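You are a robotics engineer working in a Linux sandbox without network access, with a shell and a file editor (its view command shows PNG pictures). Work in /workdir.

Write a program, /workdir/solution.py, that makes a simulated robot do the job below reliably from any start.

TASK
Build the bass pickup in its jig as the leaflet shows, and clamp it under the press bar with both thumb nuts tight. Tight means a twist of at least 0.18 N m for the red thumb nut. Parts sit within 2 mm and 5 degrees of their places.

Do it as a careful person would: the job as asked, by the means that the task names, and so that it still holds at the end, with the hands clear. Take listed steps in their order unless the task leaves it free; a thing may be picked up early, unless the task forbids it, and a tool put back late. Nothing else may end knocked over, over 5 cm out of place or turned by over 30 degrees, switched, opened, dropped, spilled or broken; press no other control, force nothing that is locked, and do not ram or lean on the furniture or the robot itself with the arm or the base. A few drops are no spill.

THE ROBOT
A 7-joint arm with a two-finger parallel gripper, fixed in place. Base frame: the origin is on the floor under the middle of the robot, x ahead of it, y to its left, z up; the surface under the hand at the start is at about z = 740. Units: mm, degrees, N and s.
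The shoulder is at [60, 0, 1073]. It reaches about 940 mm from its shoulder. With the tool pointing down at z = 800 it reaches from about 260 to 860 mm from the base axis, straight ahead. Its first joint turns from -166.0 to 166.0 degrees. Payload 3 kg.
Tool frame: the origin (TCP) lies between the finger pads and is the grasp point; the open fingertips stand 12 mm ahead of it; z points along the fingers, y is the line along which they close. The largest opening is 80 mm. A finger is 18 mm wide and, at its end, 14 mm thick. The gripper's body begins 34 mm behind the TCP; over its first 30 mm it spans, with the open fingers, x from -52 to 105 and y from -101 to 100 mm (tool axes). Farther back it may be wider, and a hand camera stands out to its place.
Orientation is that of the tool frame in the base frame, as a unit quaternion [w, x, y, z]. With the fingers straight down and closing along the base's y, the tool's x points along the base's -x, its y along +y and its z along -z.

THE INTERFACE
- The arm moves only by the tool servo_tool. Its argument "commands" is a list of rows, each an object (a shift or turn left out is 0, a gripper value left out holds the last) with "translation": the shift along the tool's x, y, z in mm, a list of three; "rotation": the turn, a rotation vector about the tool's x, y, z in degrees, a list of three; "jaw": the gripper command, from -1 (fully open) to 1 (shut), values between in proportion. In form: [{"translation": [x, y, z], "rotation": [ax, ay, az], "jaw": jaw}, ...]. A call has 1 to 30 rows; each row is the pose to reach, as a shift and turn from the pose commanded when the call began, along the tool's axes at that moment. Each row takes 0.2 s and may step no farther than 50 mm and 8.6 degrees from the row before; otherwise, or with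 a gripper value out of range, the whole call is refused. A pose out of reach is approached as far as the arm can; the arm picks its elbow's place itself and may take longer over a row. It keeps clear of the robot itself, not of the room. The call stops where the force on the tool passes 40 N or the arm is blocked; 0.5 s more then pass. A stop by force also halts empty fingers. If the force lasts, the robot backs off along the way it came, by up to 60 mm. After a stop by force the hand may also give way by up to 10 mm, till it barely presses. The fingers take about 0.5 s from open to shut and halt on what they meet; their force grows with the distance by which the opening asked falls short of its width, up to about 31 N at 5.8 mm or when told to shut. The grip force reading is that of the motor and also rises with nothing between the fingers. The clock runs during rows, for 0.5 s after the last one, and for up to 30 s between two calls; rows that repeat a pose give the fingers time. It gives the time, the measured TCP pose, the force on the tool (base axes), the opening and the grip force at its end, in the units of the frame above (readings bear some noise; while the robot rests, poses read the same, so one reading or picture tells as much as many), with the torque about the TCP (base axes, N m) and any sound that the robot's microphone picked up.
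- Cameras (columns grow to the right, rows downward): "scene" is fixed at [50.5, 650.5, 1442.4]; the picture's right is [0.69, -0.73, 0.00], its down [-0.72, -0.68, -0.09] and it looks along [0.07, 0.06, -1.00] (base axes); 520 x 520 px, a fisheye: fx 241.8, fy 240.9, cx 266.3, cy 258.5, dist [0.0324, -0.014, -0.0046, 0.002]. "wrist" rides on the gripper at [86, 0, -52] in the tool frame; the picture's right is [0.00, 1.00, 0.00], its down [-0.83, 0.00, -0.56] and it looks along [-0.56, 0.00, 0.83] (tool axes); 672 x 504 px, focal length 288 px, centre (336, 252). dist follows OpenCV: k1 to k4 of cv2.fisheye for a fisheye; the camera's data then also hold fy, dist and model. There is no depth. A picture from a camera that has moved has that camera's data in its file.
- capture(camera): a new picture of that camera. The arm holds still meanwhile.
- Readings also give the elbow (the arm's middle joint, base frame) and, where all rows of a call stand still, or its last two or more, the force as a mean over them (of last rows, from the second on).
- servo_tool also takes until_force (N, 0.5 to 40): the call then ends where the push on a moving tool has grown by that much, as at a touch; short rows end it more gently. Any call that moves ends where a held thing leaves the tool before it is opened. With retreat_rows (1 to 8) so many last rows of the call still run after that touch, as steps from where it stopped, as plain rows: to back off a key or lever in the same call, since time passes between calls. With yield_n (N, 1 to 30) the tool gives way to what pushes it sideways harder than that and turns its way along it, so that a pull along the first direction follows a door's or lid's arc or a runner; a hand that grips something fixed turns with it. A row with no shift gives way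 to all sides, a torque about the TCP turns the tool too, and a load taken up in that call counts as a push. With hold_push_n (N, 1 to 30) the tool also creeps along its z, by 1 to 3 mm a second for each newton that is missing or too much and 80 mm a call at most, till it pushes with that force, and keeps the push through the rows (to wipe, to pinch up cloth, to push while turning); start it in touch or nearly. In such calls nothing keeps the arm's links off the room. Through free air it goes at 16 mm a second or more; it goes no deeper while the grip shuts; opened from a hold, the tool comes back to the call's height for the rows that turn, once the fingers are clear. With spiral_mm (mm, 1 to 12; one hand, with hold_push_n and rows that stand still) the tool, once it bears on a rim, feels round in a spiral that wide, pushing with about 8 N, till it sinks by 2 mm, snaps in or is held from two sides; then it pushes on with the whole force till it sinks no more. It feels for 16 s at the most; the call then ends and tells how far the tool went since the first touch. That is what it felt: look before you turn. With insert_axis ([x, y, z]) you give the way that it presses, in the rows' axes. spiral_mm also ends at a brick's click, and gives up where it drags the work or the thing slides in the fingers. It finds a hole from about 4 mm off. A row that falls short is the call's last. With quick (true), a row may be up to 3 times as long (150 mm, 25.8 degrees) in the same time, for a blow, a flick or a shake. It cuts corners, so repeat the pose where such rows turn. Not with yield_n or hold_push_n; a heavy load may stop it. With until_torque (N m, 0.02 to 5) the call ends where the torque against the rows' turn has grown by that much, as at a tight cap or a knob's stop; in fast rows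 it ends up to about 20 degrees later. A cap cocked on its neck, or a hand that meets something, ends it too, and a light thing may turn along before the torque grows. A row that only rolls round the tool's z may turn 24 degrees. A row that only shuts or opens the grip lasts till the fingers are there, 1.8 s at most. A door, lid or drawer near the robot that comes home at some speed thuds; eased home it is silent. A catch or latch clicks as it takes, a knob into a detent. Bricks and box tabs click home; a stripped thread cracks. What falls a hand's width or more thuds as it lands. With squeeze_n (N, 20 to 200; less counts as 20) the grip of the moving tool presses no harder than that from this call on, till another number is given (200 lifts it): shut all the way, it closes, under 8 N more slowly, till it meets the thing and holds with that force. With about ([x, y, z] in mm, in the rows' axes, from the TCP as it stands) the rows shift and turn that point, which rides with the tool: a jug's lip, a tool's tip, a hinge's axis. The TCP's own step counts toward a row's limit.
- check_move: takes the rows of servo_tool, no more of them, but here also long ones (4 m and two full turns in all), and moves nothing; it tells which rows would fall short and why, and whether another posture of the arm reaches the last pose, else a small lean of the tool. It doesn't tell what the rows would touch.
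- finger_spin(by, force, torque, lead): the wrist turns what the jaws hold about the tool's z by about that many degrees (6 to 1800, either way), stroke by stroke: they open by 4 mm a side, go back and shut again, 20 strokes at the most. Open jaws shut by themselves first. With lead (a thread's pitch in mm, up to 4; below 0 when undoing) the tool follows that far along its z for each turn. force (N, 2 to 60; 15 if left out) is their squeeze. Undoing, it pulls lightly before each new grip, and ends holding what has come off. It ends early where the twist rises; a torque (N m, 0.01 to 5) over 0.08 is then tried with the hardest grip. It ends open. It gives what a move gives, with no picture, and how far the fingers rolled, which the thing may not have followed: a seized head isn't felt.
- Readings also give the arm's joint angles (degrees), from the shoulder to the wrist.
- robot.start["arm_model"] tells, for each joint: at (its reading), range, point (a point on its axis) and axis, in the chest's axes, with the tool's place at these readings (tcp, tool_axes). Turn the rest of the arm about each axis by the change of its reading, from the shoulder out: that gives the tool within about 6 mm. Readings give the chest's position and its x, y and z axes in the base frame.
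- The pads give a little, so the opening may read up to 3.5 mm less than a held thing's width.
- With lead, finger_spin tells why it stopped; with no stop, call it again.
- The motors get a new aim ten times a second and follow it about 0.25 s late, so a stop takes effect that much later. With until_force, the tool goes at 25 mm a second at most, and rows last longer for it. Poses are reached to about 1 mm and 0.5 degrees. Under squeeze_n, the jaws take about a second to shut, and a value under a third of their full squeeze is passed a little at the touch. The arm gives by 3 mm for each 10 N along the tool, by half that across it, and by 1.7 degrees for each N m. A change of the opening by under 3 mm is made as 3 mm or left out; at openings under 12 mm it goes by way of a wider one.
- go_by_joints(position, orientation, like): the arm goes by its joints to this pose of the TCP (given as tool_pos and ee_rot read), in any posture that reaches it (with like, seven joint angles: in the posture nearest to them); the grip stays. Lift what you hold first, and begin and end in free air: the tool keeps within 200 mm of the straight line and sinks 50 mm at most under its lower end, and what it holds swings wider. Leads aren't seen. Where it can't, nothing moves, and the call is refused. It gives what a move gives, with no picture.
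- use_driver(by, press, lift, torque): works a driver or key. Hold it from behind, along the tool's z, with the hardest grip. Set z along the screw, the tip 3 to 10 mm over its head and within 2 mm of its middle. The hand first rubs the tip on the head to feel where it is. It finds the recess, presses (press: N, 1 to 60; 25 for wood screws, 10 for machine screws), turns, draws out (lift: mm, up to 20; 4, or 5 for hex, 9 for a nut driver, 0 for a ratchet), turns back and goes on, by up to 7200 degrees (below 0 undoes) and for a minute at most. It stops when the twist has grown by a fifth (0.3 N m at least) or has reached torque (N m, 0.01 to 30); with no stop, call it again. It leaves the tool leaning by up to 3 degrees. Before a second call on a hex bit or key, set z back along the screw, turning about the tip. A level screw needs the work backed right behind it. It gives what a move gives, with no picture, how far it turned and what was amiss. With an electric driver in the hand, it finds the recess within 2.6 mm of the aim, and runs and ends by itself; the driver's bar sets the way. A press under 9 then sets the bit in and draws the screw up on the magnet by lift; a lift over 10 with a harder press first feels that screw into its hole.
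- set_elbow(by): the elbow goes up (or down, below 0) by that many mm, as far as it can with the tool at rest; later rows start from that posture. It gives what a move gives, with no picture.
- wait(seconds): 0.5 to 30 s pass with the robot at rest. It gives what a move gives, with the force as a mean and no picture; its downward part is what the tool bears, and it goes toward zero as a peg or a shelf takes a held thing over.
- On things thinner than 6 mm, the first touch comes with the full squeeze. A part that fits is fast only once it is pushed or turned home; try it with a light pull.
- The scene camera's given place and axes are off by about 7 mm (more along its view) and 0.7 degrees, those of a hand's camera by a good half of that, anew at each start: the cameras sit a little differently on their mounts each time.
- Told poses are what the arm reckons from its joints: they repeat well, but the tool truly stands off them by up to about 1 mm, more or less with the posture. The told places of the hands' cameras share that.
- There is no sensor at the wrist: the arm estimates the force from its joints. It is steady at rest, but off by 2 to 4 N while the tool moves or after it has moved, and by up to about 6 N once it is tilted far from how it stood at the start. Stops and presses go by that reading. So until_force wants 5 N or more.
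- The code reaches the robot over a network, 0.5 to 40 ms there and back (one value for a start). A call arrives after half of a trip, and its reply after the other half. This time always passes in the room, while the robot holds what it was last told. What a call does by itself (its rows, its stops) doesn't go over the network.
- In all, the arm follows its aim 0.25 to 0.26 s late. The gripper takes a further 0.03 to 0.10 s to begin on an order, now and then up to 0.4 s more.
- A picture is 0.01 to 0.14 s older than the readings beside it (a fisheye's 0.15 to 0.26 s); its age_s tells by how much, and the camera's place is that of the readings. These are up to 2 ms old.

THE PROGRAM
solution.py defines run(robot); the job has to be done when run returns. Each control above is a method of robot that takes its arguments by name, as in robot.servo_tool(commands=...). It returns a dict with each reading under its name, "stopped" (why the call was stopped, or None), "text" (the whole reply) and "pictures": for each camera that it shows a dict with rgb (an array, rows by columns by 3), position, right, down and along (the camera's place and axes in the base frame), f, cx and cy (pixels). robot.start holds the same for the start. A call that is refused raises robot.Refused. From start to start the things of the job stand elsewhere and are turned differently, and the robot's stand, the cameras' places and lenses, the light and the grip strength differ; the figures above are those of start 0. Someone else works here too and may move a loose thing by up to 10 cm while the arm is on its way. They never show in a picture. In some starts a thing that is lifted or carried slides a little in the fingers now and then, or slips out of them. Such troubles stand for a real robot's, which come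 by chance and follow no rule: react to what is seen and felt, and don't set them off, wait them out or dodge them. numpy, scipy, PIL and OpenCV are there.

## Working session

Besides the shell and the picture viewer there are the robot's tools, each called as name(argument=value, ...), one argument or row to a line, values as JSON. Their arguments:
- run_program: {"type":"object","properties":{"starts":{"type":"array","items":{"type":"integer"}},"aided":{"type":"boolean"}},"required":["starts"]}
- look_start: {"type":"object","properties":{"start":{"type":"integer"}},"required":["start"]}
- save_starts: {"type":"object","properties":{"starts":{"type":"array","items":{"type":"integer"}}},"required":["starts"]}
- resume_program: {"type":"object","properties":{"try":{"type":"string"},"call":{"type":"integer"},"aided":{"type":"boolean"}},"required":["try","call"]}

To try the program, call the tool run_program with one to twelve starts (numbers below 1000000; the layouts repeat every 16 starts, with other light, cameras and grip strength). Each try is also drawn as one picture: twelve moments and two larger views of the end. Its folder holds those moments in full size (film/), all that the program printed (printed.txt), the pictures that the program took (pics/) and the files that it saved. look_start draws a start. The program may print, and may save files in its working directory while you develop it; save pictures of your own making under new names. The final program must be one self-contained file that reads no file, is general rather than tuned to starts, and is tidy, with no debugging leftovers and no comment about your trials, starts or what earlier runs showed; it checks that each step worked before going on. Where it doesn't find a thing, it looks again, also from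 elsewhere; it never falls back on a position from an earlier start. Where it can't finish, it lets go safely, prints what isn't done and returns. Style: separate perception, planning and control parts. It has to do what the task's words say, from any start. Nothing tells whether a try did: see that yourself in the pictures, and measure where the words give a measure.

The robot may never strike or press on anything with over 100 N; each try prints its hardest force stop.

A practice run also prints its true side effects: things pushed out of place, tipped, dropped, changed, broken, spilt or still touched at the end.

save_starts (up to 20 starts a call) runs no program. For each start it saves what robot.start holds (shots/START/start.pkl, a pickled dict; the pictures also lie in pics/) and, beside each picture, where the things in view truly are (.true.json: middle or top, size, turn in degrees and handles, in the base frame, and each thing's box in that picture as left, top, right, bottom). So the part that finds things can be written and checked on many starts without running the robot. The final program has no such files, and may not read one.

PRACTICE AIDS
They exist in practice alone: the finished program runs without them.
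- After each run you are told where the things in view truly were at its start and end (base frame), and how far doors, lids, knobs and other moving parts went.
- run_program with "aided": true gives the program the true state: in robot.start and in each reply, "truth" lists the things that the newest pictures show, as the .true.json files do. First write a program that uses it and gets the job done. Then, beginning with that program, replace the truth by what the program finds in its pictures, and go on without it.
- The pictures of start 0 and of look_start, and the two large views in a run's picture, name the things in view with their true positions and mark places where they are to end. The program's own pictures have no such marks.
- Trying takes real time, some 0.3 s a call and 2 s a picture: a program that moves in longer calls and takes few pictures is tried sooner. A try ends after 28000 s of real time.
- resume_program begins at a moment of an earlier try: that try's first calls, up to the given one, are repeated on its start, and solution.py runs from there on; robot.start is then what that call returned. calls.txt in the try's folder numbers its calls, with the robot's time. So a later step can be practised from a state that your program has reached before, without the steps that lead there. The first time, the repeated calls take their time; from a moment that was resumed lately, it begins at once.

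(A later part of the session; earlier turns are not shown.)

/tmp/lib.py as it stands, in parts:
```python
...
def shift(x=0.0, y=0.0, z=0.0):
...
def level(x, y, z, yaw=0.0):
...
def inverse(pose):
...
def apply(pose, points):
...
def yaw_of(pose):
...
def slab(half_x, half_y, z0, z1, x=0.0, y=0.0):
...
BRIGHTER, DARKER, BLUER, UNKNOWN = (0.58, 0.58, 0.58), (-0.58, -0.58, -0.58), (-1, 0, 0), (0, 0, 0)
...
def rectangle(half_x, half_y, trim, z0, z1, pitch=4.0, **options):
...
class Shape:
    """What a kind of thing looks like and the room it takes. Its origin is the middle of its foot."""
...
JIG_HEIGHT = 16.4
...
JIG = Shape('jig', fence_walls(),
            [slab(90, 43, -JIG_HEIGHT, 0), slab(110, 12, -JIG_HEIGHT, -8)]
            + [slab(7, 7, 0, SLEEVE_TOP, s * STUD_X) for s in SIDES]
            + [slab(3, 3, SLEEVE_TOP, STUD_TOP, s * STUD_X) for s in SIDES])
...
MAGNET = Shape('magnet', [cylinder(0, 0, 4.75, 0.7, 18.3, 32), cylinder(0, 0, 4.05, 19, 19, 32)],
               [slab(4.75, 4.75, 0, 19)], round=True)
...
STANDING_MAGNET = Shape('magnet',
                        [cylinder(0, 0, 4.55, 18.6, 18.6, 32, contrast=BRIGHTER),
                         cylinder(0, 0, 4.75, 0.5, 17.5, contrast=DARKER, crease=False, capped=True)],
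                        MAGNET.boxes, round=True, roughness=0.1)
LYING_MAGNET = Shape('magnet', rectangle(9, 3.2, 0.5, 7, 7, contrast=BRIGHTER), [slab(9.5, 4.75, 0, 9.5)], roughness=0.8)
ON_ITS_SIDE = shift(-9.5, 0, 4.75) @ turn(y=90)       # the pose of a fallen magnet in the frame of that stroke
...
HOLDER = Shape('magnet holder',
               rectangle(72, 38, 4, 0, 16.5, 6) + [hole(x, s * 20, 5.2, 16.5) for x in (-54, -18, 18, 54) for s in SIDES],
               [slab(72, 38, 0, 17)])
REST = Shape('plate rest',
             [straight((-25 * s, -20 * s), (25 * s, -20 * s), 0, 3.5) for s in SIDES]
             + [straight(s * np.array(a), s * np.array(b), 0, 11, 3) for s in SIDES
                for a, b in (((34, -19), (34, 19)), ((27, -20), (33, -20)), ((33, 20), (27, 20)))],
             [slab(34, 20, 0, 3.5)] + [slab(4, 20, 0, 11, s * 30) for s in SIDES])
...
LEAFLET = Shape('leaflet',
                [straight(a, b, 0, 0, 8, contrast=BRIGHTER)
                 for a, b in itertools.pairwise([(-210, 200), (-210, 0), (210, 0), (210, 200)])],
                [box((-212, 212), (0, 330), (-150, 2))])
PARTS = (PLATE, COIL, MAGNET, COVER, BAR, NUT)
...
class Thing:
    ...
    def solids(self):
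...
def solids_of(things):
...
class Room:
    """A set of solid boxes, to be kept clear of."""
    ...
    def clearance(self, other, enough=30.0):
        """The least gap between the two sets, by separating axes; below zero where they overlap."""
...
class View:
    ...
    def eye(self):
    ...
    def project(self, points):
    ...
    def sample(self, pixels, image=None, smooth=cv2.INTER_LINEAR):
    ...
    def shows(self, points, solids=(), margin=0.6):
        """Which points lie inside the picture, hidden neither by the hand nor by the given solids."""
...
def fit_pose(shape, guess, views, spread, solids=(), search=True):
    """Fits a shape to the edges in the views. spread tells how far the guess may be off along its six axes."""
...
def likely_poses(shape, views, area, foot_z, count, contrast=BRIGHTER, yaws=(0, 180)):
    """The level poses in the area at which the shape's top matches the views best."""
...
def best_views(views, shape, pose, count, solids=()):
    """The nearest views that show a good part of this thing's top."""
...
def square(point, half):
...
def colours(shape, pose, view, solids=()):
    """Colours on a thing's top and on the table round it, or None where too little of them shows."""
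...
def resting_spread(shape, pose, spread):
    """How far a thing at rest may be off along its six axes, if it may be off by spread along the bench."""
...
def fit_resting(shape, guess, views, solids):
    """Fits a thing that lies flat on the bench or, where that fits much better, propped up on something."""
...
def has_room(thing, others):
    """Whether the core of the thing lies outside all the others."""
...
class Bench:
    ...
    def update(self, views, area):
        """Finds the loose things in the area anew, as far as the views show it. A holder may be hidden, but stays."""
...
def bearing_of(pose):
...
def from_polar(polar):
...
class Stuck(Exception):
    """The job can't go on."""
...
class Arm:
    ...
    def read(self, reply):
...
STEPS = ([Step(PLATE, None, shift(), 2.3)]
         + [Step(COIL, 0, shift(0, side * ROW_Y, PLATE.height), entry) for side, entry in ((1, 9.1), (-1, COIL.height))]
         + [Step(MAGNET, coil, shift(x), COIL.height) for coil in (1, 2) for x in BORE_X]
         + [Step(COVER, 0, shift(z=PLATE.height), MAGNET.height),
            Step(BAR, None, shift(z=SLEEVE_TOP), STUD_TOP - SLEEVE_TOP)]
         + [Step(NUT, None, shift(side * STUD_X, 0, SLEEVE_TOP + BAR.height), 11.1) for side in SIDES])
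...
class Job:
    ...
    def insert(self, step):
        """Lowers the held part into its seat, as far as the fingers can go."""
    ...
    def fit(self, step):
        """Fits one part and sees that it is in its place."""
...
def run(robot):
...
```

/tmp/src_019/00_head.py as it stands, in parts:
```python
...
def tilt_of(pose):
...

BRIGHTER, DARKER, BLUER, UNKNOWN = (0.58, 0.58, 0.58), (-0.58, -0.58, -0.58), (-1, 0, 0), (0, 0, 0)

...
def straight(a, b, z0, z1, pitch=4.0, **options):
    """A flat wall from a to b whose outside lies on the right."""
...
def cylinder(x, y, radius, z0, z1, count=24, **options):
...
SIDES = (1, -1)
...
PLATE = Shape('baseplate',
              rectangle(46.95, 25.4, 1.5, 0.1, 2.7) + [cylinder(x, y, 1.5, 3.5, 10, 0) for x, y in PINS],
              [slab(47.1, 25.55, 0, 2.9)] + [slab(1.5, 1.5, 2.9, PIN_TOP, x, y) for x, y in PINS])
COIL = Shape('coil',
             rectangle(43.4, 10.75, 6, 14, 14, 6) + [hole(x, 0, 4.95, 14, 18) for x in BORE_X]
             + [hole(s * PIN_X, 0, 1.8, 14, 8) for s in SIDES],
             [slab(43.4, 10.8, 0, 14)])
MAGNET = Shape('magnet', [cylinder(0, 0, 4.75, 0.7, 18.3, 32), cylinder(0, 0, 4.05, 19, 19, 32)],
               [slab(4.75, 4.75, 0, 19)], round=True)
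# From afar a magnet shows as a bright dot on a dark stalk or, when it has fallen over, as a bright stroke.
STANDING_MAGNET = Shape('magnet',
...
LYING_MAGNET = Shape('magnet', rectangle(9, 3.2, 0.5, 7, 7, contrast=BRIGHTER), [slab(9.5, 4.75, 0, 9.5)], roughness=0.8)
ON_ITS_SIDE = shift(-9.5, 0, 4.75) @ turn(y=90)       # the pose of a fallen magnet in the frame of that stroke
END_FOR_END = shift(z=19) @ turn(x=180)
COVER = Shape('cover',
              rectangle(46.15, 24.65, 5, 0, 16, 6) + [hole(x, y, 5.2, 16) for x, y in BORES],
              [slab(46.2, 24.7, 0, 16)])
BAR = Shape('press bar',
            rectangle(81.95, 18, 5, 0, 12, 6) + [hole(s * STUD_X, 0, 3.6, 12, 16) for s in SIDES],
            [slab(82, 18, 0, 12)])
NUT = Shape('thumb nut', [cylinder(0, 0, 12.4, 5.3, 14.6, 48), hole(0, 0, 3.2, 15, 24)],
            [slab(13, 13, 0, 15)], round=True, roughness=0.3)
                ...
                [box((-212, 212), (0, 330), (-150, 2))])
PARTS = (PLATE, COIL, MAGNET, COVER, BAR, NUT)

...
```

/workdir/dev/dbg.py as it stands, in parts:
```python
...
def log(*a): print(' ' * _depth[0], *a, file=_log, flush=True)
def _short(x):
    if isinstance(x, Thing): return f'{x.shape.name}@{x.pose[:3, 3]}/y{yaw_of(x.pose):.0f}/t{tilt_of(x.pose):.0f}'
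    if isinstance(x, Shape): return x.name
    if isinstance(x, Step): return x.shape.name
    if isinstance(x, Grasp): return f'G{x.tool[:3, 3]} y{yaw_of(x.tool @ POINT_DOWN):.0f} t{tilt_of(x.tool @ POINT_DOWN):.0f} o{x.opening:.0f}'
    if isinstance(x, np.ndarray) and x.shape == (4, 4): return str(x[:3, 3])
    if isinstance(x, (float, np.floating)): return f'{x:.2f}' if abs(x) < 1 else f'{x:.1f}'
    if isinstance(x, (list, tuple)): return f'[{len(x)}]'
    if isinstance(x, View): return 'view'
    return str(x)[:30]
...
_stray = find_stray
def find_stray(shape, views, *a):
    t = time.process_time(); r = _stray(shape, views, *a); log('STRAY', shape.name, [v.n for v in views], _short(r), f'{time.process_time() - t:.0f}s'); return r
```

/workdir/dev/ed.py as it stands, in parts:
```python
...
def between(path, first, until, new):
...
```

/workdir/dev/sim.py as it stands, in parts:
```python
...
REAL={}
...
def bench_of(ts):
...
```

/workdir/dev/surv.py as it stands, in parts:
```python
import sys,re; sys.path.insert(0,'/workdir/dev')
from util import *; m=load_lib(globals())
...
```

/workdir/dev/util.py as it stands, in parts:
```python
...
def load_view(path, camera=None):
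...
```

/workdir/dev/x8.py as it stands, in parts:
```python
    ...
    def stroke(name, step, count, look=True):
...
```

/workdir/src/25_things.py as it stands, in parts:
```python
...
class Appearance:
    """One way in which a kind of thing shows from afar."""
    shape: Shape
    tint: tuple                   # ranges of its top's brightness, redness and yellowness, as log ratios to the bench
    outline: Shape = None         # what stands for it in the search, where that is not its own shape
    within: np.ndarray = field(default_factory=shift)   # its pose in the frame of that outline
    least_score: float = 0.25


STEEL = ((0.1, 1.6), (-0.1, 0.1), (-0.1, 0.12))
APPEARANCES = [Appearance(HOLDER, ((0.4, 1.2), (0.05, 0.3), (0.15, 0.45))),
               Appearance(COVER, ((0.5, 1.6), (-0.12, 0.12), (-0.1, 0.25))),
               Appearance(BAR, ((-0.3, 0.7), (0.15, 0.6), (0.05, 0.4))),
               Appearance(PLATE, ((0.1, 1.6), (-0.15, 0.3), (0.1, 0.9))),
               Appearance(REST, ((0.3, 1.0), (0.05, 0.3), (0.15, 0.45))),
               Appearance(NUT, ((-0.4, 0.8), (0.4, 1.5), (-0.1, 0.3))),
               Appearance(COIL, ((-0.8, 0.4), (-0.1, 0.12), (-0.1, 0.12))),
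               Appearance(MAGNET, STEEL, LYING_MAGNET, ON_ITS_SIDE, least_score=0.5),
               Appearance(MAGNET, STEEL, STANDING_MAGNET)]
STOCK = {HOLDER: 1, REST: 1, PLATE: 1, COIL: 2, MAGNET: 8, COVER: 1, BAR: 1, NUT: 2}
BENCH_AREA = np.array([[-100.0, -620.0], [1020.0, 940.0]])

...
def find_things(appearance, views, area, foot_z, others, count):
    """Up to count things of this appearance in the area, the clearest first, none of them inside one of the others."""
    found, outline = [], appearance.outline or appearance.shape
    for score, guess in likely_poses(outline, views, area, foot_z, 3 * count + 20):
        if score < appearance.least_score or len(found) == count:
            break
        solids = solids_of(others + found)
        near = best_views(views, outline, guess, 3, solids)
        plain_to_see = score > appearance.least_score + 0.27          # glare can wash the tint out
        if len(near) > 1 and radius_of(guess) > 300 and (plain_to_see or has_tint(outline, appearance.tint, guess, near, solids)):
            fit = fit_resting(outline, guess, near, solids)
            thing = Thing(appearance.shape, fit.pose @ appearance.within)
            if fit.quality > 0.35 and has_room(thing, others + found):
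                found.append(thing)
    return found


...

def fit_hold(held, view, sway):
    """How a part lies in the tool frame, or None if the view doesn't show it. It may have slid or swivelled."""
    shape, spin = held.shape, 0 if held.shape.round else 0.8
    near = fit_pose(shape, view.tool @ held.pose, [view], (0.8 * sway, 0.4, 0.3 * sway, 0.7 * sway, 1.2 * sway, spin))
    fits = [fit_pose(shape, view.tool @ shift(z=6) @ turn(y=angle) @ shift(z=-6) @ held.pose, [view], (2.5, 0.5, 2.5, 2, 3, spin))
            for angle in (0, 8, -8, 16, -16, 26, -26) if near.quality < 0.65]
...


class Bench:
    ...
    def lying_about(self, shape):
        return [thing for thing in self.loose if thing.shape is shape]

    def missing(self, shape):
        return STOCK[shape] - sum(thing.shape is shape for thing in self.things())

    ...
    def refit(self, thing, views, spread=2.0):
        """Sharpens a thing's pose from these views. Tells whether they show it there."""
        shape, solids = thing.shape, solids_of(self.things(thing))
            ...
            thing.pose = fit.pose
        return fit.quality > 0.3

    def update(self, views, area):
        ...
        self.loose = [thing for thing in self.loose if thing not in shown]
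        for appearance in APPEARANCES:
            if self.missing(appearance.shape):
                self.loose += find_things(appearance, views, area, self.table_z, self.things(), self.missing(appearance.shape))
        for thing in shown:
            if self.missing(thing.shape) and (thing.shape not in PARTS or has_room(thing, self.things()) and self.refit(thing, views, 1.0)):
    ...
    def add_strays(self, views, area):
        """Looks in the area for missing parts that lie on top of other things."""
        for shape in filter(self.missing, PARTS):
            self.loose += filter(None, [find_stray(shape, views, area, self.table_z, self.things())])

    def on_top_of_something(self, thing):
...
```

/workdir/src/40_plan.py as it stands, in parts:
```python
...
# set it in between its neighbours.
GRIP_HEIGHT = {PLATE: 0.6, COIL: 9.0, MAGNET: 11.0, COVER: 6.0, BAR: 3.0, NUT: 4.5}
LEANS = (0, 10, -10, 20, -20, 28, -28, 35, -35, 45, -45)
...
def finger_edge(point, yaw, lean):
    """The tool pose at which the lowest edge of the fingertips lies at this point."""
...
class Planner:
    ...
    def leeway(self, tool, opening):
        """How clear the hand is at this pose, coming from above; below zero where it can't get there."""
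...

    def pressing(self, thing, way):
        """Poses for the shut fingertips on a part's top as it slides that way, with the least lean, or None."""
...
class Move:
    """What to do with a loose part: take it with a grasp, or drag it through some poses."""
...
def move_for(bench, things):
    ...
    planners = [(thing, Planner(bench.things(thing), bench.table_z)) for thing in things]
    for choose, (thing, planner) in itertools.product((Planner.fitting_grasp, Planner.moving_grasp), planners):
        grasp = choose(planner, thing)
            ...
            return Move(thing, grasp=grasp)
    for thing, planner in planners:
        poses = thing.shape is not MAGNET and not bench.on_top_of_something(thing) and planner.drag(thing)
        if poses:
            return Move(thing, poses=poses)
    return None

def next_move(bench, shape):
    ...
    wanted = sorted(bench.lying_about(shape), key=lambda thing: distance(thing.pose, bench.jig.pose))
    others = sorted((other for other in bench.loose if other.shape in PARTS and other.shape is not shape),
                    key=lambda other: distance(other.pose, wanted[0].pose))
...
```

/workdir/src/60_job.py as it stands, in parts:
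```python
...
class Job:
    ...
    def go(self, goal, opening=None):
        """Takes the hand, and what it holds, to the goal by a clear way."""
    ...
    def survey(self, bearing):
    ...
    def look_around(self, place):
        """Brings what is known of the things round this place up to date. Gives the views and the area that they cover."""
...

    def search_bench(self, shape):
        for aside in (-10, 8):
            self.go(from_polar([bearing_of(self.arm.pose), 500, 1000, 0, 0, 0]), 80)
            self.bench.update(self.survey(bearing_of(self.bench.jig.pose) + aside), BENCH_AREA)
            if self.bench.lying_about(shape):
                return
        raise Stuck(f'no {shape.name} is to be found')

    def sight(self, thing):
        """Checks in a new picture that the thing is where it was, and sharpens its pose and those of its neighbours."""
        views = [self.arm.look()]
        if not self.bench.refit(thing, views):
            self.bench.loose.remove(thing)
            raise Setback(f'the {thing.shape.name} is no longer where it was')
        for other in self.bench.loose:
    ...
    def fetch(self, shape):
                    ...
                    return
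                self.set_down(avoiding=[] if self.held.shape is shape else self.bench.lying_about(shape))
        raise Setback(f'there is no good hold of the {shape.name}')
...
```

View /workdir/view/a.png

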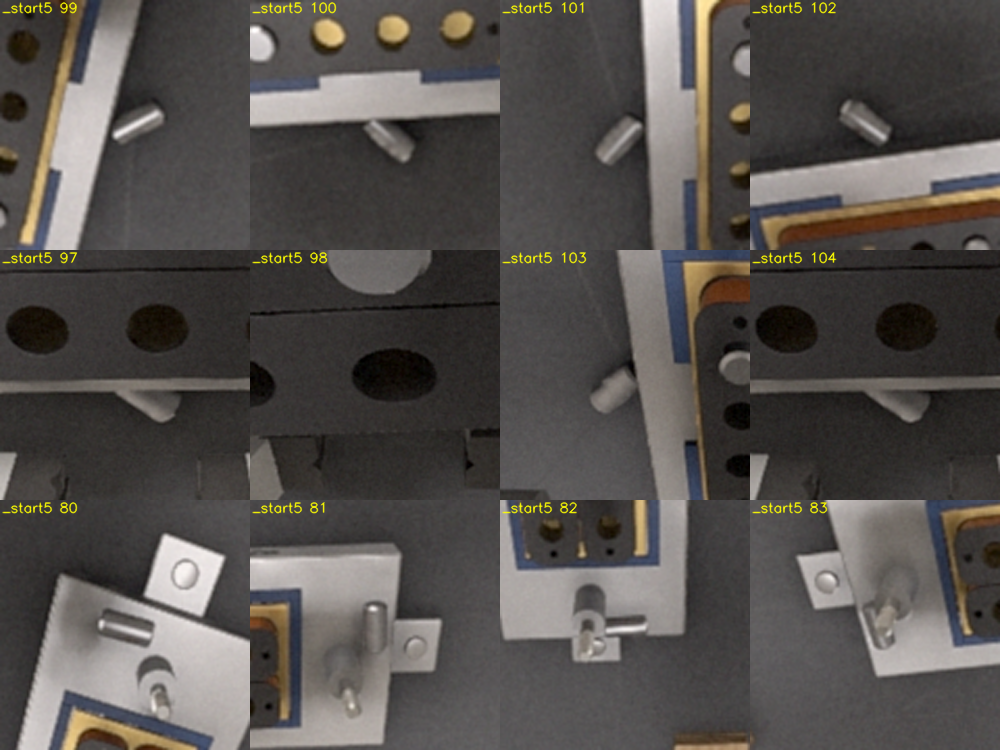

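```bash
cd /workdir; cat > dev/strays.py <<'EOF'
"""Rebuilds the bench at each STRAY search of some runs -> /tmp/strays.pkl"""
import sys,re,os; sys.path.insert(0,'dev')
from sim import *
NAMES={s.name:s for s in (JIG,LEAFLET,HOLDER,REST)+PARTS}
def cases(run):
    k=0; out=[]; lines=open(f'runs/{run}/log.txt').read().split('\n'); place=None
    for i,l in enumerate(lines):
        if l.startswith(' fit('): depth_ok=True; pending=True
        if re.match(r' *seen_in_place',l):
            ind=len(l)-len(l.lstrip())
            for l2 in lines[i+1:]:
                if len(l2)-len(l2.lstrip())<=ind: break
                if l2.strip().startswith('-> ['): k+=1
        m=re.match(r' *look_around\(\[(.*?)\]',l)
        if m: place=np.array(m.group(1).split(),float)
        m=re.match(r' *STRAY (.*?) \[(.*?)\] (.*)',l)
        if m: out.append((run,m.group(1),[int(x) for x in m.group(2).split(',')],k,place,m.group(3)))
    return out
def rebuild(run,name,ns,k,place,told):
    n=int(run.split('start')[1]); ts=[Thing(t.shape,t.pose.copy()) for t in REAL[n%16]]; b=bench_of(ts)
    cam=load_view(f'runs/{run}/v_{ns[0]:03d}.pkl').camera; views=[load_view(f'runs/{run}/v_{i:03d}.pkl',cam) for i in ns]
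    close=[load_view(f'runs/{run}/v_{i:03d}.pkl',cam) for i in range(19,25)]
    b.jig.pose=fit_pose(JIG,b.jig.pose,close,(1,1,1,0,0,0.5),b.jig.solids()[2:]).pose; b.table_z=b.jig.pose[2,3]-JIG_HEIGHT
    b.loose=[t for t in b.loose if t.shape not in PARTS]
    for step in STEPS[:k]: b.built.append(Thing(step.shape,(b.jig if step.base is None else b.built[step.base]).pose@step.seat))
    b.update(views,square(place,150))
    return dict(run=run,name=name,ns=ns,k=k,place=place,told=told,tz=b.table_z,things=[(t.shape.name,t.pose) for t in b.things()])
def load(c):
    return NAMES[c['name']],[load_view(f"runs/{c['run']}/v_{i:03d}.pkl") for i in c['ns']],square(c['place'],150),c['tz'],[Thing(NAMES[n],p) for n,p in c['things']]
if __name__=='__main__':
    cs=[rebuild(*c) for run in sys.argv[1:] for c in cases(run)]
    pickle.dump(cs,open('/tmp/strays.pkl','wb'))
    for i,c in enumerate(cs): print(i,c['run'],c['name'],c['ns'][0],c['k'],c['place'],c['told'])
EOF
OMP_NUM_THREADS=1 python3 dev/strays.py 019_start64 020_start{1,2,3,5,6,8,10,11,15,17} | sed 's/020_start//; s/  */ /g'
cat > /tmp/t.py <<'EOF'
import sys; sys.path.insert(0,'dev')
from strays import *
cs=pickle.load(open('/tmp/strays.pkl','rb')); ims=[]
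for i,c in enumerate(cs):
    if c['name']!='magnet' or (c['run'].endswith('t8') and c['ns'][0]>200): continue
    shape,views,area,tz,things=load(c); J=things[0].pose
    mid=J if math.dist(c['place'][:2],J[:2,3])<130 else level(*c['place'][:2],J[2,3],yaw_of(J))
    x,y=np.meshgrid(np.arange(-125,125,0.75),np.arange(75,-75,-0.75)); P=apply(mid,np.dstack([x,y,0*x+5]))
    v=max(views,key=lambda v:v.shows(P[::10,::10].reshape(-1,3)).mean()-0.001*math.dist(v.eye[:2,3],mid[:2,3]))
    im=(255*(v.sample(v.project(P))/255)**0.8).astype(np.uint8); cv2.putText(im,str(i),(2,14),0,0.55,(255,255,0),1,cv2.LINE_AA); ims.append(im)
while len(ims)%3: ims.append(0*ims[0])
cv2.imwrite('view/a.png',np.vstack([np.hstack(ims[i:i+3]) for i in range(0,len(ims),3)])[...,::-1])
EOF
python3 /tmp/t.py
```

```text
0 1 baseplate 39 0 [645. 199. 803.] baseplate@[686. 251.4 758. ]/y48/t4 3s
1 1 baseplate 53 0 [719. 194. 783.] baseplate@[695.1 212.7 754.1]/y8/t16 3s
2 1 cover 136 11 [647. 221. 833.] None 4s
3 2 cover 188 11 [653. 221. 833.] None 4s
4 3 coil 52 1 [488. 477. 807.] None 3s
5 5 magnet 80 6 [571. 469. 838.] magnet@[507.1 484.7 754.4]/y27/t90 5s
6 5 magnet 99 8 [635. 499. 753.] magnet@[788.8 521.7 773.7]/y-57/t94 6s
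7 8 coil 61 2 [656. 351. 806.] None 3s
8 8 magnet 104 5 [563. 188. 808.] magnet@[616.8 333.6 775.9]/y25/t90 6s
9 8 magnet 122 7 [653. 141. 838.] magnet@[639.1 79.8 756.8]/y0/t2 6s
10 8 magnet 231 10 [617. 334. 930.] magnet@[620.9 339.3 756. ]/y-8/t97 6s
11 8 magnet 240 10 [621. 340. 929.] magnet@[621.6 360.7 756.7]/y-8/t95 7s
12 8 magnet 249 10 [621. 360. 929.] magnet@[687. 338.1 764.2]/y-7/t92 7s
13 8 magnet 255 10 [677. 338. 788.] magnet@[601.9 348.8 768.1]/y1/t89 6s
14 15 magnet 51 3 [665. 207. 809.] magnet@[683.7 232.1 756. ]/y-0/t1 5s
15 15 magnet 76 5 [634. 210. 838.] magnet@[600.4 211.1 759.3]/y1/t89 6s
16 15 magnet 89 6 [634. 228. 838.] magnet@[653.2 158.3 779.8]/y-86/t95 6s
17 15 magnet 106 7 [666. 151. 839.] magnet@[605.1 270.6 754. ]/y-107/t93 5s
18 15 magnet 119 8 [542. 264. 782.] magnet@[621.1 211.2 757.5]/y-5/t94 6s
19 15 magnet 161 9 [688. 40. 756.] magnet@[655.9 188.6 760.1]/y-0/t2 5s
20 15 magnet 181 10 [656. 188. 930.] None 5s
21 17 magnet 75 3 [615. 234. 808.] magnet@[669.4 188.5 761.6]/y-178/t90 8s
22 17 magnet 81 3 [684. 189. 786.] magnet@[596.8 294.7 744.3]/y46/t90 5s
23 17 magnet 99 5 [635. 210. 823.] magnet@[651.5 173.2 772.3]/y0/t2 6s
24 17 magnet 126 7 [672. 28. 839.] magnet@[576.6 43.4 744.9]/y-0/t1 5s
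25 17 magnet 178 10 [577. 43. 930.] None 6s
26 17 cover 251 11 [645. 221. 834.] cover@[644.2 258. 785. ]/y81/t15 4s
```

View /workdir/view/a.png

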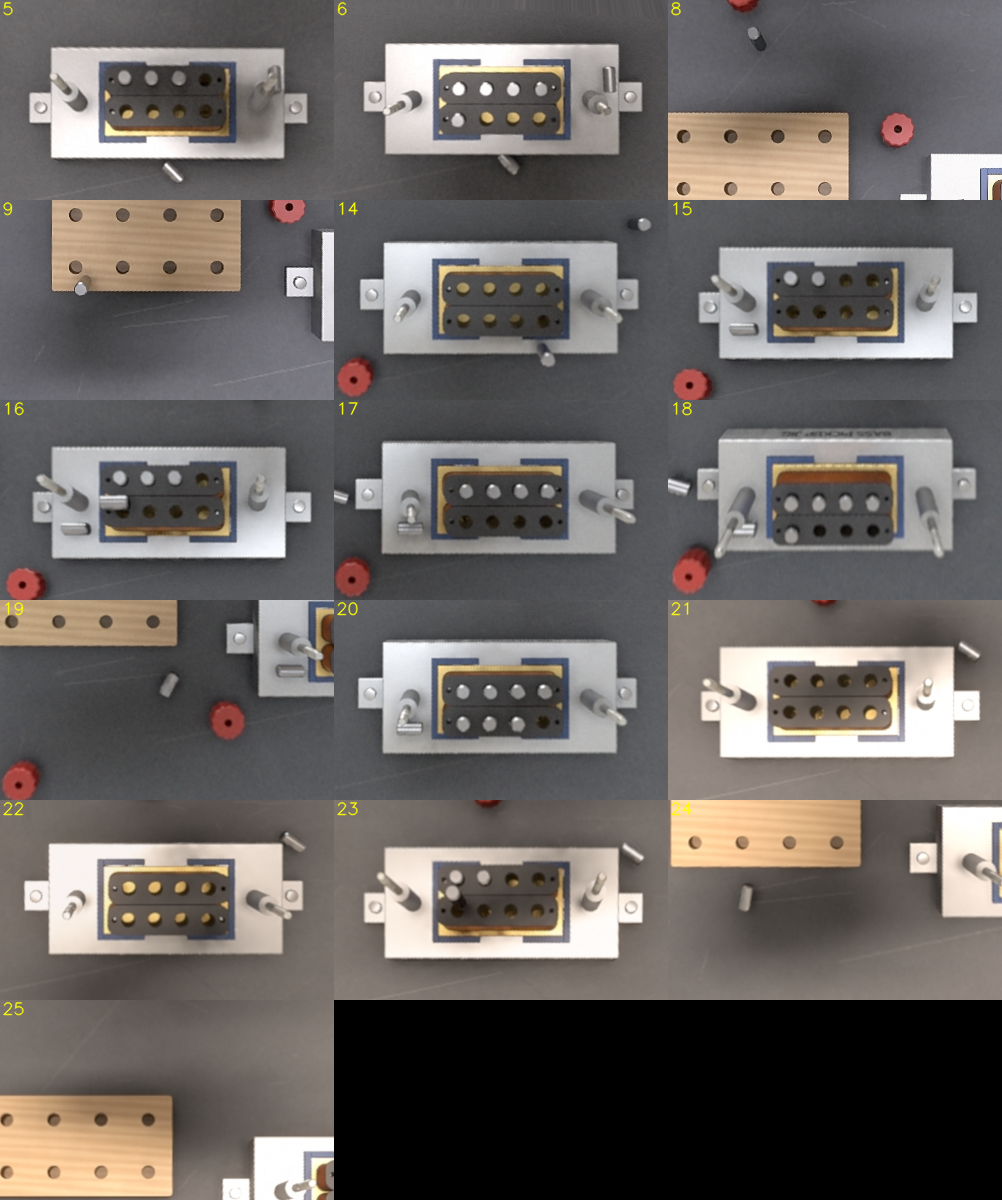

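```bash
cd /workdir; cat > /tmp/t.py <<'EOF'
import sys; sys.path.insert(0,'dev')
from strays import *
np.set_printoptions(precision=2,suppress=True,linewidth=200)
cs=pickle.load(open('/tmp/strays.pkl','rb'))
for i in (5,6,17,18,19,21,22,23,24):
    shape,views,area,tz,things=load(cs[i]); things=[t for t in things if not t.fallen]; solids=solids_of(things); J=things[0].pose; out=[]
    for score,g in likely_poses(LYING_MAGNET,views,area,tz,40):
        th=Thing(MAGNET,g@ON_ITS_SIDE)
        if score<0.3 or not has_room(th,things): continue
        near=best_views(views,LYING_MAGNET,g,3,solids)
        if len(near)<2: continue
        s=[f for f in (colours(LYING_MAGNET,g,v,solids) for v in near) if f]
        r,gr,b=np.median([np.log(np.median(t,0)+10)-np.log(np.median(ri,0)+10) for t,ri in s],axis=0) if s else (0,0,0)
        f=fit_resting(LYING_MAGNET,g,near,solids); f2=fit_pose(MAGNET,f.pose@ON_ITS_SIDE,near,resting_spread(MAGNET,th.pose,1.5),solids)
        if f.quality>0.3: out.append(f'{apply(inverse(J),g[:3,3])[:2].round()} s{score:.2f} b{(r+gr+b)/3:.2f} {r-gr:.2f} {gr-b:.2f} q{f.quality:.2f} Q{f2.quality:.2f}')
    print(i,' | '.join(out[:4]))
EOF
OMP_NUM_THREADS=1 python3 /tmp/t.py; cat dev/t25.py | head -30
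```

```text
5 [  4. -53.] s0.71 b0.15 0.02 0.03 q0.88 Q0.51
6 [  5. -53.] s0.73 b0.63 0.02 0.05 q0.94 Q0.47
17 [-127.    1.] s0.83 b0.97 0.01 0.03 q1.00 Q0.55 | [71. 98.] s0.79 b0.35 0.02 0.03 q0.96 Q0.55
18 [49. 85.] s0.78 b0.53 0.02 0.03 q0.98 Q0.51
19 [-159.  -36.] s0.86 b0.84 0.02 0.02 q0.89 Q0.40
21 [104.  43.] s0.71 b0.32 0.00 0.00 q0.93 Q0.35
22 [104.  42.] s0.72 b0.23 0.02 0.03 q0.93 Q0.47
23 [103.  43.] s0.75 b0.23 0.01 0.04 q0.89 Q0.46
24 [-243.  -32.] s0.72 b-0.06 0.00 -0.00 q0.90 Q0.44
import pickle,numpy as np
C=pickle.load(open('/tmp/cand0.pkl','rb'))+pickle.load(open('/tmp/cand1.pkl','rb'))
f=lambda c:f"s{c['s']} {c['score']:.2f}/{c['q']:.2f}/v{c['views']}{'T' if c['ok'] else ''}{':'+c['other'][:4] if c['other'] else ''}"
for k in dict.fromkeys(c['kind'] for c in C):
    T=[c for c in C if c['kind']==k and c['true']]; F=[c for c in C if c['kind']==k and not c['true']]
    print(k,len(T),len(F))
    print('  true low :',', '.join(map(f,sorted(T,key=lambda c:c['score']+c['q'])[:5])))
    print('  true notint:',[(f(c),np.round(c['tint'],2).tolist() if c['tint'] else None) for c in T if not c['ok']][:4])
    if T: t=np.array([c['tint'] for c in T if c['tint']]); print('  tint',t.min(0).round(2),t.max(0).round(2),'views',min(c['views'] for c in T))
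    print('  false high:',', '.join(map(f,sorted(F,key=lambda c:-c['score']-c['q'])[:6])))
    print('  false tint:',', '.join(map(f,sorted([c for c in F if c['ok']],key=lambda c:-c['score']-c['q'])[:6])))
R=lambda c:round(float(np.hypot(c['xy'][0]-60,c['xy'][1])))
print([(c['s'],c['xy'].round().tolist(),R(c),round(c['score'],2)) for c in C if c['kind']=='magnet' and not c['true'] and c['score']>0.35])
print([(c['s'],c['xy'].round().tolist(),R(c),c['views']) for c in C if c['true'] and c['views']<3])
print([(c['s'],c['kind'],c['xy'].round().tolist(),R(c),round(c['score'],2)) for c in C if c['true'] and c['score']<0.62])
print([(c['s'],c['xy'].round().tolist(),R(c),round(c['score'],2),c['other']) for c in C if c['kind'] in('magnet_','baseplate') and not c['true'] and c['score']>0.36 and c['ok']])
```

```bash
cd /workdir; cat > dev/t31.py <<'EOF'
import sys; sys.path.insert(0,'dev')
from strays import *
np.set_printoptions(precision=0,suppress=True,linewidth=200)
cs=pickle.load(open('/tmp/strays.pkl','rb'))
TRUE={5:[(82,15)],6:[(81,15)],9:[(-270,6)],14:[(32,-38)],15:[(-68,-21)],16:[(-68,-21),(-39,0)],17:[(-68,-21)],18:[(-68,-21)],19:[(-68,-21)],20:[(-68,-21)],23:[(-27,-6)]}
OUT={'bright':(LYING_MAGNET,ON_ITS_SIDE),
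     'any':(Shape('magnet',rectangle(9.5,4.9,0.7,5,5),[slab(9.5,4.75,0,9.5)],roughness=0.4),ON_ITS_SIDE),
     'dark':(Shape('magnet',rectangle(9.7,5,0.7,4.5,4.5,contrast=DARKER),[slab(9.5,4.75,0,9.5)],roughness=0.4),ON_ITS_SIDE),
     'stand':(STANDING_MAGNET,shift())}
for i in map(int,sys.argv[1].split(',')):
    shape,views,area,tz,things=load(cs[i]); solids=solids_of(things); J=things[0].pose; room=Room(solids); print(i,TRUE.get(i))
    for name,(ol,within) in OUT.items():
        res=[]
        for h in (16.4,33.3):
            for score,g in likely_poses(ol,views,area,tz+h,150):
                if Room([(g,slab(*ol.half*0.7,3.5,ol.height))]).clearance(room)<0 or Room([(g,slab(1,1,-3,0))]).clearance(room)>0: continue
                near=best_views(views,ol,g,4,solids)
                if len(near)<2: continue
                f=fit_pose(ol,g,near,(1.2,1.2,1,0,0,4 if not ol.round else 0),solids); p=apply(inverse(J),f.pose[:3,3])
                res.append((score,f.quality,any(math.dist(p[:2],t)<7 for t in TRUE.get(i,[])),p))
        T=[r for r in res if r[2]]; F=sorted([r for r in res if not r[2]],key=lambda r:-r[0]-r[1])[:2]
        print('  ',name,'T:',' '.join(f'{r[0]:.2f}/{r[1]:.2f}' for r in T),' F:',' '.join(f'{r[0]:.2f}/{r[1]:.2f}{r[3]}' for r in F))
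EOF
export OMP_NUM_THREADS=1; (python3 dev/t31.py 5,6,9,14,15,16 > /tmp/s1.txt 2>&1 &); python3 dev/t31.py 17,19,20,23,10,21; sleep 3; cat /tmp/s1.txt
```

```text
17 [(-68, -21)]
   bright T:   F: 0.37/0.69[89. -2.  0.] 0.35/0.54[-160.    0.   -1.]
   any T: 0.34/0.85  F: 0.32/0.50[-41. -12.  17.] 0.23/0.57[-62. -12.  -1.]
   dark T:   F: 0.34/0.39[ 30. -32.   0.] 0.44/0.28[-82. -32.   0.]
   stand T: 0.18/0.31 0.17/0.21  F: 0.42/0.32[-109.  -60.   -1.] 0.41/0.30[11. -6. 16.]
19 [(-68, -21)]
   bright T:   F: 0.36/0.54[-290.   61.    0.] 0.36/0.53[-162.   67.   -1.]
   any T: 0.40/0.89  F: 0.32/0.55[-42. -15.  16.] 0.32/0.49[-286.   65.   -0.]
   dark T:   F: 0.45/0.29[-157.   62.   -0.] 0.41/0.26[-42. -30.   0.]
   stand T:   F: 0.59/0.39[-38.  13.  16.] 0.50/0.39[-21. -20.  17.]
20 [(-68, -21)]
   bright T:   F: 0.37/0.61[-157.    2.   -1.] 0.38/0.53[-155.   12.   -0.]
   any T: 0.34/0.89  F: 0.31/0.62[-61. -12.  -0.] 0.27/0.55[-161.   15.   -0.]
   dark T:   F: 0.47/0.34[-158.   64.   -0.] 0.33/0.37[-33.  32.   0.]
   stand T:   F: 0.41/0.30[36. 26.  0.] 0.34/0.30[-19.  27.  -0.]
23 [(-27, -6)]
   bright T: 0.18/0.56  F: 0.35/0.45[-18.  92.  -1.] 0.37/0.40[ 11. -31.  -0.]
   any T: 0.31/0.39  F: 0.27/0.48[ 32. -14.  17.] 0.24/0.48[-37. -13.  16.]
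   dark T: 0.14/0.25  F: 0.42/0.34[-12. -34.  -0.] 0.46/0.22[ 9. 31.  0.]
   stand T: 0.79/0.82  F: 0.42/0.38[-11.  86.  -2.] 0.41/0.32[-16. -26.   0.]
10 None
   bright T:   F: 0.33/0.68[-156.    3.    0.] 0.32/0.68[ 41. -18.  17.]
   any T:   F: 0.20/0.86[47. 22. -2.] 0.33/0.60[ 33. -14.  17.]
   dark T:   F: 0.40/0.69[-157.   13.   -1.] 0.46/0.58[-157.   64.   -0.]
   stand T:   F: 0.38/0.36[ 26. -16.  16.] 0.30/0.37[34. 27.  0.]
21 None
   bright T:   F: 0.36/0.47[13. 31. -0.] 0.34/0.49[-82. -31.  -1.]
   any T:   F: 0.26/0.56[ 34. -15.  16.] 0.30/0.50[-34.  13.  16.]
   dark T:   F: 0.43/0.38[-13. -35.  -1.] 0.22/0.47[-35.  -8.  16.]
   stand T:   F: 0.40/0.33[-8. 87. -1.] 0.34/0.29[ -7. -26.  -1.]
5 [(82, 15)]
   bright T: 0.14/0.35  F: 0.37/0.56[-155.   20.   -1.] 0.41/0.48[  8. -32.  -0.]
   any T: 0.30/0.83  F: 0.32/0.55[36. 11. 17.] 0.24/0.57[-160.   26.   -1.]
   dark T: 0.21/0.61  F: 0.40/0.33[-156.    3.   -1.] 0.42/0.24[ 85. -31.   0.]
   stand T:   F: 0.30/0.27[-34.  -7.  16.] 0.27/0.28[-16.  27.  -0.]
6 [(81, 15)]
   bright T:   F: 0.41/0.56[ 14. -32.  -1.] 0.41/0.51[-12. -32.  -0.]
   any T: 0.41/0.92  F: 0.24/0.61[ 12. -32.  -1.] 0.25/0.51[-10. -32.  -1.]
   dark T:   F: 0.42/0.34[ 27. -33.   0.] 0.36/0.36[52. -6. -0.]
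   stand T:   F: 0.26/0.30[26. -2. 18.] 0.23/0.31[-19.   8.  18.]
9 [(-270, 6)]
   bright T:   F: 0.40/0.68[-163.    1.   -1.] 0.39/0.67[-163.   68.   -1.]
   any T: 0.26/0.60  F: 0.32/0.70[-158.   63.   -2.] 0.28/0.67[-163.   15.   -2.]
   dark T:   F: 0.42/0.65[-288.    4.   -1.] 0.37/0.58[-162.   25.   -1.]
   stand T: 0.59/0.65  F: 0.42/0.28[-123.   55.   -0.] 0.26/0.34[-60.  28.  -0.]
14 [(32, -38)]
   bright T:   F: 0.38/0.49[-10. -32.  -0.] 0.42/0.45[ 13. -34.  -0.]
   any T: 0.30/0.49  F: 0.26/0.53[  54. -155.   -0.] 0.28/0.50[-33.  14.  16.]
   dark T:   F: 0.40/0.33[-36. -33.  -0.] 0.46/0.25[-10.  31.   0.]
   stand T: 0.59/0.75  F: 0.48/0.37[-104.  -60.   -1.] 0.38/0.26[ 43. -28.   1.]
15 [(-68, -21)]
   bright T: 0.23/0.47  F: 0.33/0.55[-55.  -9.  -1.] 0.31/0.53[-113.  -65.   -1.]
   any T: 0.39/0.91  F: 0.32/0.57[-61. -12.  -1.] 0.26/0.48[ 61. -11.  -1.]
   dark T:   F: 0.38/0.44[-41. -32.   0.] 0.38/0.40[ 39. -32.  -0.]
   stand T:   F: 0.39/0.32[-104.  -57.   -1.] 0.36/0.32[-16. -27.   0.]
16 [(-68, -21), (-39, 0)]
   bright T: 0.26/0.48  F: 0.69/0.93[-32.  -5.  17.] 0.38/0.51[-78. -32.  -0.]
   any T: 0.35/0.81  F: 0.48/0.88[-33.  -7.  18.] 0.34/0.52[-32. -17.  17.]
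   dark T:   F: 0.49/0.57[-31. -10.  18.] 0.42/0.44[-32. -32.   0.]
   stand T: 0.15/0.24  F: 0.34/0.30[-15. -27.  -0.] 0.32/0.31[-104.  -58.   -1.]
```

```bash
cd /workdir; cat > /tmp/e11.py <<'EOF'
import sys; sys.path.insert(0,'/workdir/dev'); from ed import *
H='src/00_head.py'; T='src/25_things.py'; P='src/40_plan.py'; J='src/60_job.py'
sub(H,"BRIGHTER, DARKER, BLUER, UNKNOWN = (0.58, 0.58, 0.58), (-0.58, -0.58, -0.58), (-1, 0, 0), (0, 0, 0)",
 "BRIGHTER, DARKER, UNKNOWN = (0.58, 0.58, 0.58), (-0.58, -0.58, -0.58), (0, 0, 0)\nREDDER, BLUER = (0.8, 0, -0.6), (-1, 0, 0)")
sub(H,"""MAGNET = Shape('magnet', [cylinder(0, 0, 4.75, 0.7""","""COIL_ON_EDGE = Shape('coil',        # a coil that has fallen on its side shows its copper winding
                     [straight((-32 * s, -5.5 * s), (32 * s, -5.5 * s), 21, 21, contrast=REDDER) for s in SIDES]
                     + [straight((42 * s, -4.5 * s), (42 * s, 4.5 * s), 13, 13, 1.5, contrast=REDDER) for s in SIDES],
                     [slab(43.4, 7, 0, 21.6)], roughness=0.5)
MAGNET = Shape('magnet', [cylinder(0, 0, 4.75, 0.7""")
sub(H,"""# From afar a magnet shows as a bright dot on a dark stalk or, when it has fallen over, as a bright stroke.""",
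"""# From afar a magnet shows as a bright dot on a dark stalk or, when it has fallen over, as a bright stroke on the dark
# bench and as a mere outline on lighter things.""")
sub(H,"""ON_ITS_SIDE = shift""","""MAGNET_OUTLINE = Shape('magnet', rectangle(9.5, 4.9, 0.7, 5, 5), LYING_MAGNET.boxes, roughness=0.4)
ON_ITS_SIDE = shift""")
sub(H,"PARTS = (PLATE, COIL, MAGNET,","PARTS = (PLATE, COIL, COIL_ON_EDGE, MAGNET,")
sub(T,"""    least_score: float = 0.25
""","""    least_score: float = 0.25
    contrast: tuple = BRIGHTER
""")
sub(T,"""STEEL = ((0.1, 1.6), (-0.1, 0.1), (-0.1, 0.12))
""","")
sub(T,"""               Appearance(MAGNET, STEEL, LYING_MAGNET, ON_ITS_SIDE, least_score=0.5),
               Appearance(MAGNET, STEEL, STANDING_MAGNET)]
STOCK = {HOLDER: 1, REST: 1, PLATE: 1, COIL: 2, MAGNET: 8, COVER: 1, BAR: 1, NUT: 2}
""","""               Appearance(COIL_ON_EDGE, ((-0.6, 1.4), (0.2, 1.2), (0.1, 0.9)), least_score=0.55, contrast=REDDER),
               Appearance(MAGNET, ((-0.3, 1.6), (-0.1, 0.1), (-0.1, 0.12)), LYING_MAGNET, ON_ITS_SIDE, least_score=0.5),
               Appearance(MAGNET, ((0.1, 1.6), (-0.1, 0.1), (-0.1, 0.12)), STANDING_MAGNET)]
STOCK = {COIL.name: 2, MAGNET.name: 8, NUT.name: 2}       # of all else there is one
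""")
sub(T,"likely_poses(outline, views, area, foot_z, 3 * count + 20):","likely_poses(outline, views, area, foot_z, 3 * count + 20, appearance.contrast):")
between(T,'def find_stray(','def fit_hold(','''def find_stray(appearance, views, area, table_z, others):
    """A part of this appearance that has come to rest on other things rather than on the bench, or None."""
    outline = MAGNET_OUTLINE if appearance.outline is LYING_MAGNET else appearance.outline or appearance.shape
    small, solids = appearance.shape is MAGNET, solids_of(others)
    room, best, best_merit = Room(solids), None, 1.1
    beneath = slab(*outline.half * (0.2 if small else 0.8), -1.6 - 0.2 * outline.half[0] * (not small), 0)
    crown = slab(*np.minimum(0.7 * outline.half, 6), (0.3 if small else 0.9) * outline.height, outline.height)
    spread = (1.2, 1.2, 1, 2, 2 * outline.round, 4 * (not outline.round)) if small else (1.5, 1.5, 2.5, 5, 4, 2)
    for height in range(4, 58, 3 if small else 6):
        for score, guess in likely_poses(outline, views, area, table_z + height, 100 if small else 3, appearance.contrast):
            if score < 0.22 or Room([(guess, beneath)]).clearance(room) > 0 or Room([(guess, crown)]).clearance(room) < -3:
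                continue
            near = best_views(views, outline, guess, 4, solids)
            fit = fit_pose(outline, guess, near, spread, solids)
            if len(near) > 1 and score + fit.quality > best_merit and Room([(fit.pose, crown)]).clearance(room) > 0.5:
                best, best_merit = Thing(appearance.shape, fit.pose @ appearance.within), score + fit.quality
    return best


''')
sub(T,"if thing.shape is shape]","if thing.shape.name == shape.name]")
sub(T,"return STOCK[shape] - sum(thing.shape is shape for thing in self.things())","return STOCK.get(shape.name, 1) - sum(thing.shape.name == shape.name for thing in self.things())")
sub(T,'''        for shape in filter(self.missing, PARTS):
            self.loose += filter(None, [find_stray(shape, views, area, self.table_z, self.things())])
''','''        for appearance in APPEARANCES:
            if appearance.shape in PARTS and self.missing(appearance.shape):
                self.loose += filter(None, [find_stray(appearance, views, area, self.table_z, self.things())])
''')
sub(T,'''        """Sharpens a thing's pose from these views. Tells whether they show it there."""''','''        """Sharpens a thing's pose from these views. Tells whether it may be there: whether it shows, or would be hidden."""''')
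sub(T,'''        return fit.quality > 0.3
''','''        return fit.quality > 0.3 or not near
''')
sub(P,"GRIP_HEIGHT = {PLATE: 0.6, COIL: 9.0,","GRIP_HEIGHT = {PLATE: 0.6, COIL: 9.0, COIL_ON_EDGE: 9.0,")
sub(P,'''    def pressing(self, thing, way):''','''    def topple(self, thing):
        """Poses for the shut fingertips that draw the top of a coil on its edge sideways until it falls flat, or None."""
        half, height = thing.shape.half[1], thing.shape.height
        for side, lean, yaw in itertools.product(SIDES, (0, 10, -10), (90, -90)):
            flat = Thing(COIL, thing.pose @ shift(y=side * (half + height / 2)))
            poses = [finger_edge(apply(thing.pose, (0, side * (half + 5 + y), height)), yaw_of(thing.pose) + yaw, 0)
                     for y in (0, 22)]
            if (Room(flat.solids()).clearance(self.room) > 5
                    and all(self.leeway(shift(z=2 - height) @ tool, 0) > 2 for tool in poses)):
                return poses
        return None

    def pressing(self, thing, way):''')
sub(P,"for side, lean, yaw in itertools.product(SIDES, (0, 10, -10), (90, -90)):","for side, yaw in itertools.product(SIDES, (90, -90)):")
sub(P,"poses = [finger_edge(apply(thing.pose, (0, side * (half + 5 + y), height)), yaw_of(thing.pose) + yaw, 0)","poses = [finger_edge(apply(thing.pose, (0, side * (half + 5 + y), height)), yaw_of(thing.pose) + yaw, 0)")
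sub(P,'''    for choose, (thing, planner) in itertools.product(''','''    for thing, planner in planners:
        poses = thing.shape is COIL_ON_EDGE and not bench.on_top_of_something(thing) and planner.topple(thing)
        if poses:
            return Move(thing, poses=poses)
    for choose, (thing, planner) in itertools.product(''')
sub(P,"poses = thing.shape is not MAGNET and not bench","poses = thing.shape not in (MAGNET, COIL_ON_EDGE) and not bench")
sub(P,"if other.shape in PARTS and other.shape is not shape)","if other.shape in PARTS and other not in wanted)")
sub(J,"avoiding=[] if self.held.shape is shape else","avoiding=[] if self.held.shape.name == shape.name else")
between(J,'    def search_bench(self, shape):','    def sight(','''    def search_bench(self, shape):
        """Looks for a part all over the bench, and on top of the jig and the holders."""
        bench = self.bench
        for aside in (-10, 8):
            self.go(from_polar([bearing_of(self.arm.pose), 500, 1000, 0, 0, 0]), 80)
            bench.update(self.survey(bearing_of(bench.jig.pose) + aside), BENCH_AREA)
            for support in [bench.jig] + bench.lying_about(HOLDER) + bench.lying_about(REST):
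                if not bench.lying_about(shape):
                    bench.add_strays(*self.look_around(support.pose))
            if bench.lying_about(shape):
                return
        raise Stuck(f'no {shape.name} is to be found')

''')
sub('dev/dbg.py',"def find_stray(shape, views, *a):\n    t = time.process_time(); r = _stray(shape, views, *a); log('STRAY', shape.name,","def find_stray(app, views, *a):\n    t = time.process_time(); r = _stray(app, views, *a); log('STRAY', app.shape.name,")
sub('dev/dbg.py',"    if isinstance(x, Thing): return","    if isinstance(x, Thing) and x.fallen: c = x.pose @ inverse(ON_ITS_SIDE); return f'{x.shape.name}_@{c[:3, 3]}/y{yaw_of(c):.0f}/t{tilt_of(c):.0f}'\n    if isinstance(x, Thing): return")
EOF
python3 /tmp/e11.py; cat > dev/t32.py <<'EOF'
import sys; sys.path.insert(0,'dev')
from strays import *
np.set_printoptions(precision=0,suppress=True,linewidth=200)
cs=pickle.load(open('/tmp/strays.pkl','rb'))
for i in range(int(sys.argv[1]),len(cs),2):
    shape,views,area,tz,things=load(cs[i]); J=things[0].pose; out=[]; t0=time.time()
    for a in APPEARANCES:
        if a.shape.name==shape.name:
            if a.shape is COIL_ON_EDGE:
                for t in find_things(a,views,area,tz,things,1): out.append(f'bench {t.pose[:3,3]} y{yaw_of(t.pose):.0f}'); things.append(t)
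            t=find_stray(a,views,area,tz,things)
            if t: c=inverse(J)@t.pose@inverse(a.within); out.append(f"{'lying' if t.fallen else 'up'} {c[:3,3]} y{yaw_of(c):.0f} t{tilt_of(c):.0f}"); things.append(t)
    print(i,shape.name,out,f'{time.time()-t0:.0f}s',flush=True)
EOF
export OMP_NUM_THREADS=1; (python3 dev/t32.py 0 > /tmp/s1.txt 2>&1 &); python3 dev/t32.py 1 > /tmp/s2.txt; sleep 8; cat /tmp/s1.txt /tmp/s2.txt | sort -n
```

```text
0 baseplate ['up [ 52. -41.   1.] y-41 t4'] 3s
1 baseplate ['up [ 13. -50.  -3.] y-82 t16'] 3s
2 cover [] 3s
3 cover [] 3s
4 coil ['bench [430. 517. 740.] y72'] 5s
5 magnet ['lying [81. 16. -0.] y-87 t0'] 6s
6 magnet ['lying [81. 15. -0.] y-88 t0'] 8s
7 coil [] 5s
8 magnet [] 6s
9 magnet ['up [-271.    5.    0.] y-90 t1'] 4s
10 magnet [] 7s
11 magnet [] 6s
12 magnet [] 6s
13 magnet [] 8s
14 magnet ['up [ 32. -39.  -2.] y-90 t0'] 5s
15 magnet ['lying [-69. -22.   0.] y0 t0'] 5s
16 magnet ['lying [-69. -22.   0.] y1 t0'] 6s
17 magnet ['lying [-69. -22.  -0.] y2 t0'] 7s
18 magnet ['lying [-70. -21.   0.] y-0 t0'] 7s
19 magnet ['lying [-67. -21.  -0.] y0 t0', 'up [-27.  -5.  24.] y-90 t0'] 7s
20 magnet ['lying [-69. -22.   0.] y-1 t0'] 7s
21 magnet [] 7s
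22 magnet [] 7s
23 magnet [] 6s
24 magnet [] 4s
25 magnet [] 5s
26 cover ['up [58.  1. 29.] y-9 t15'] 4s
```

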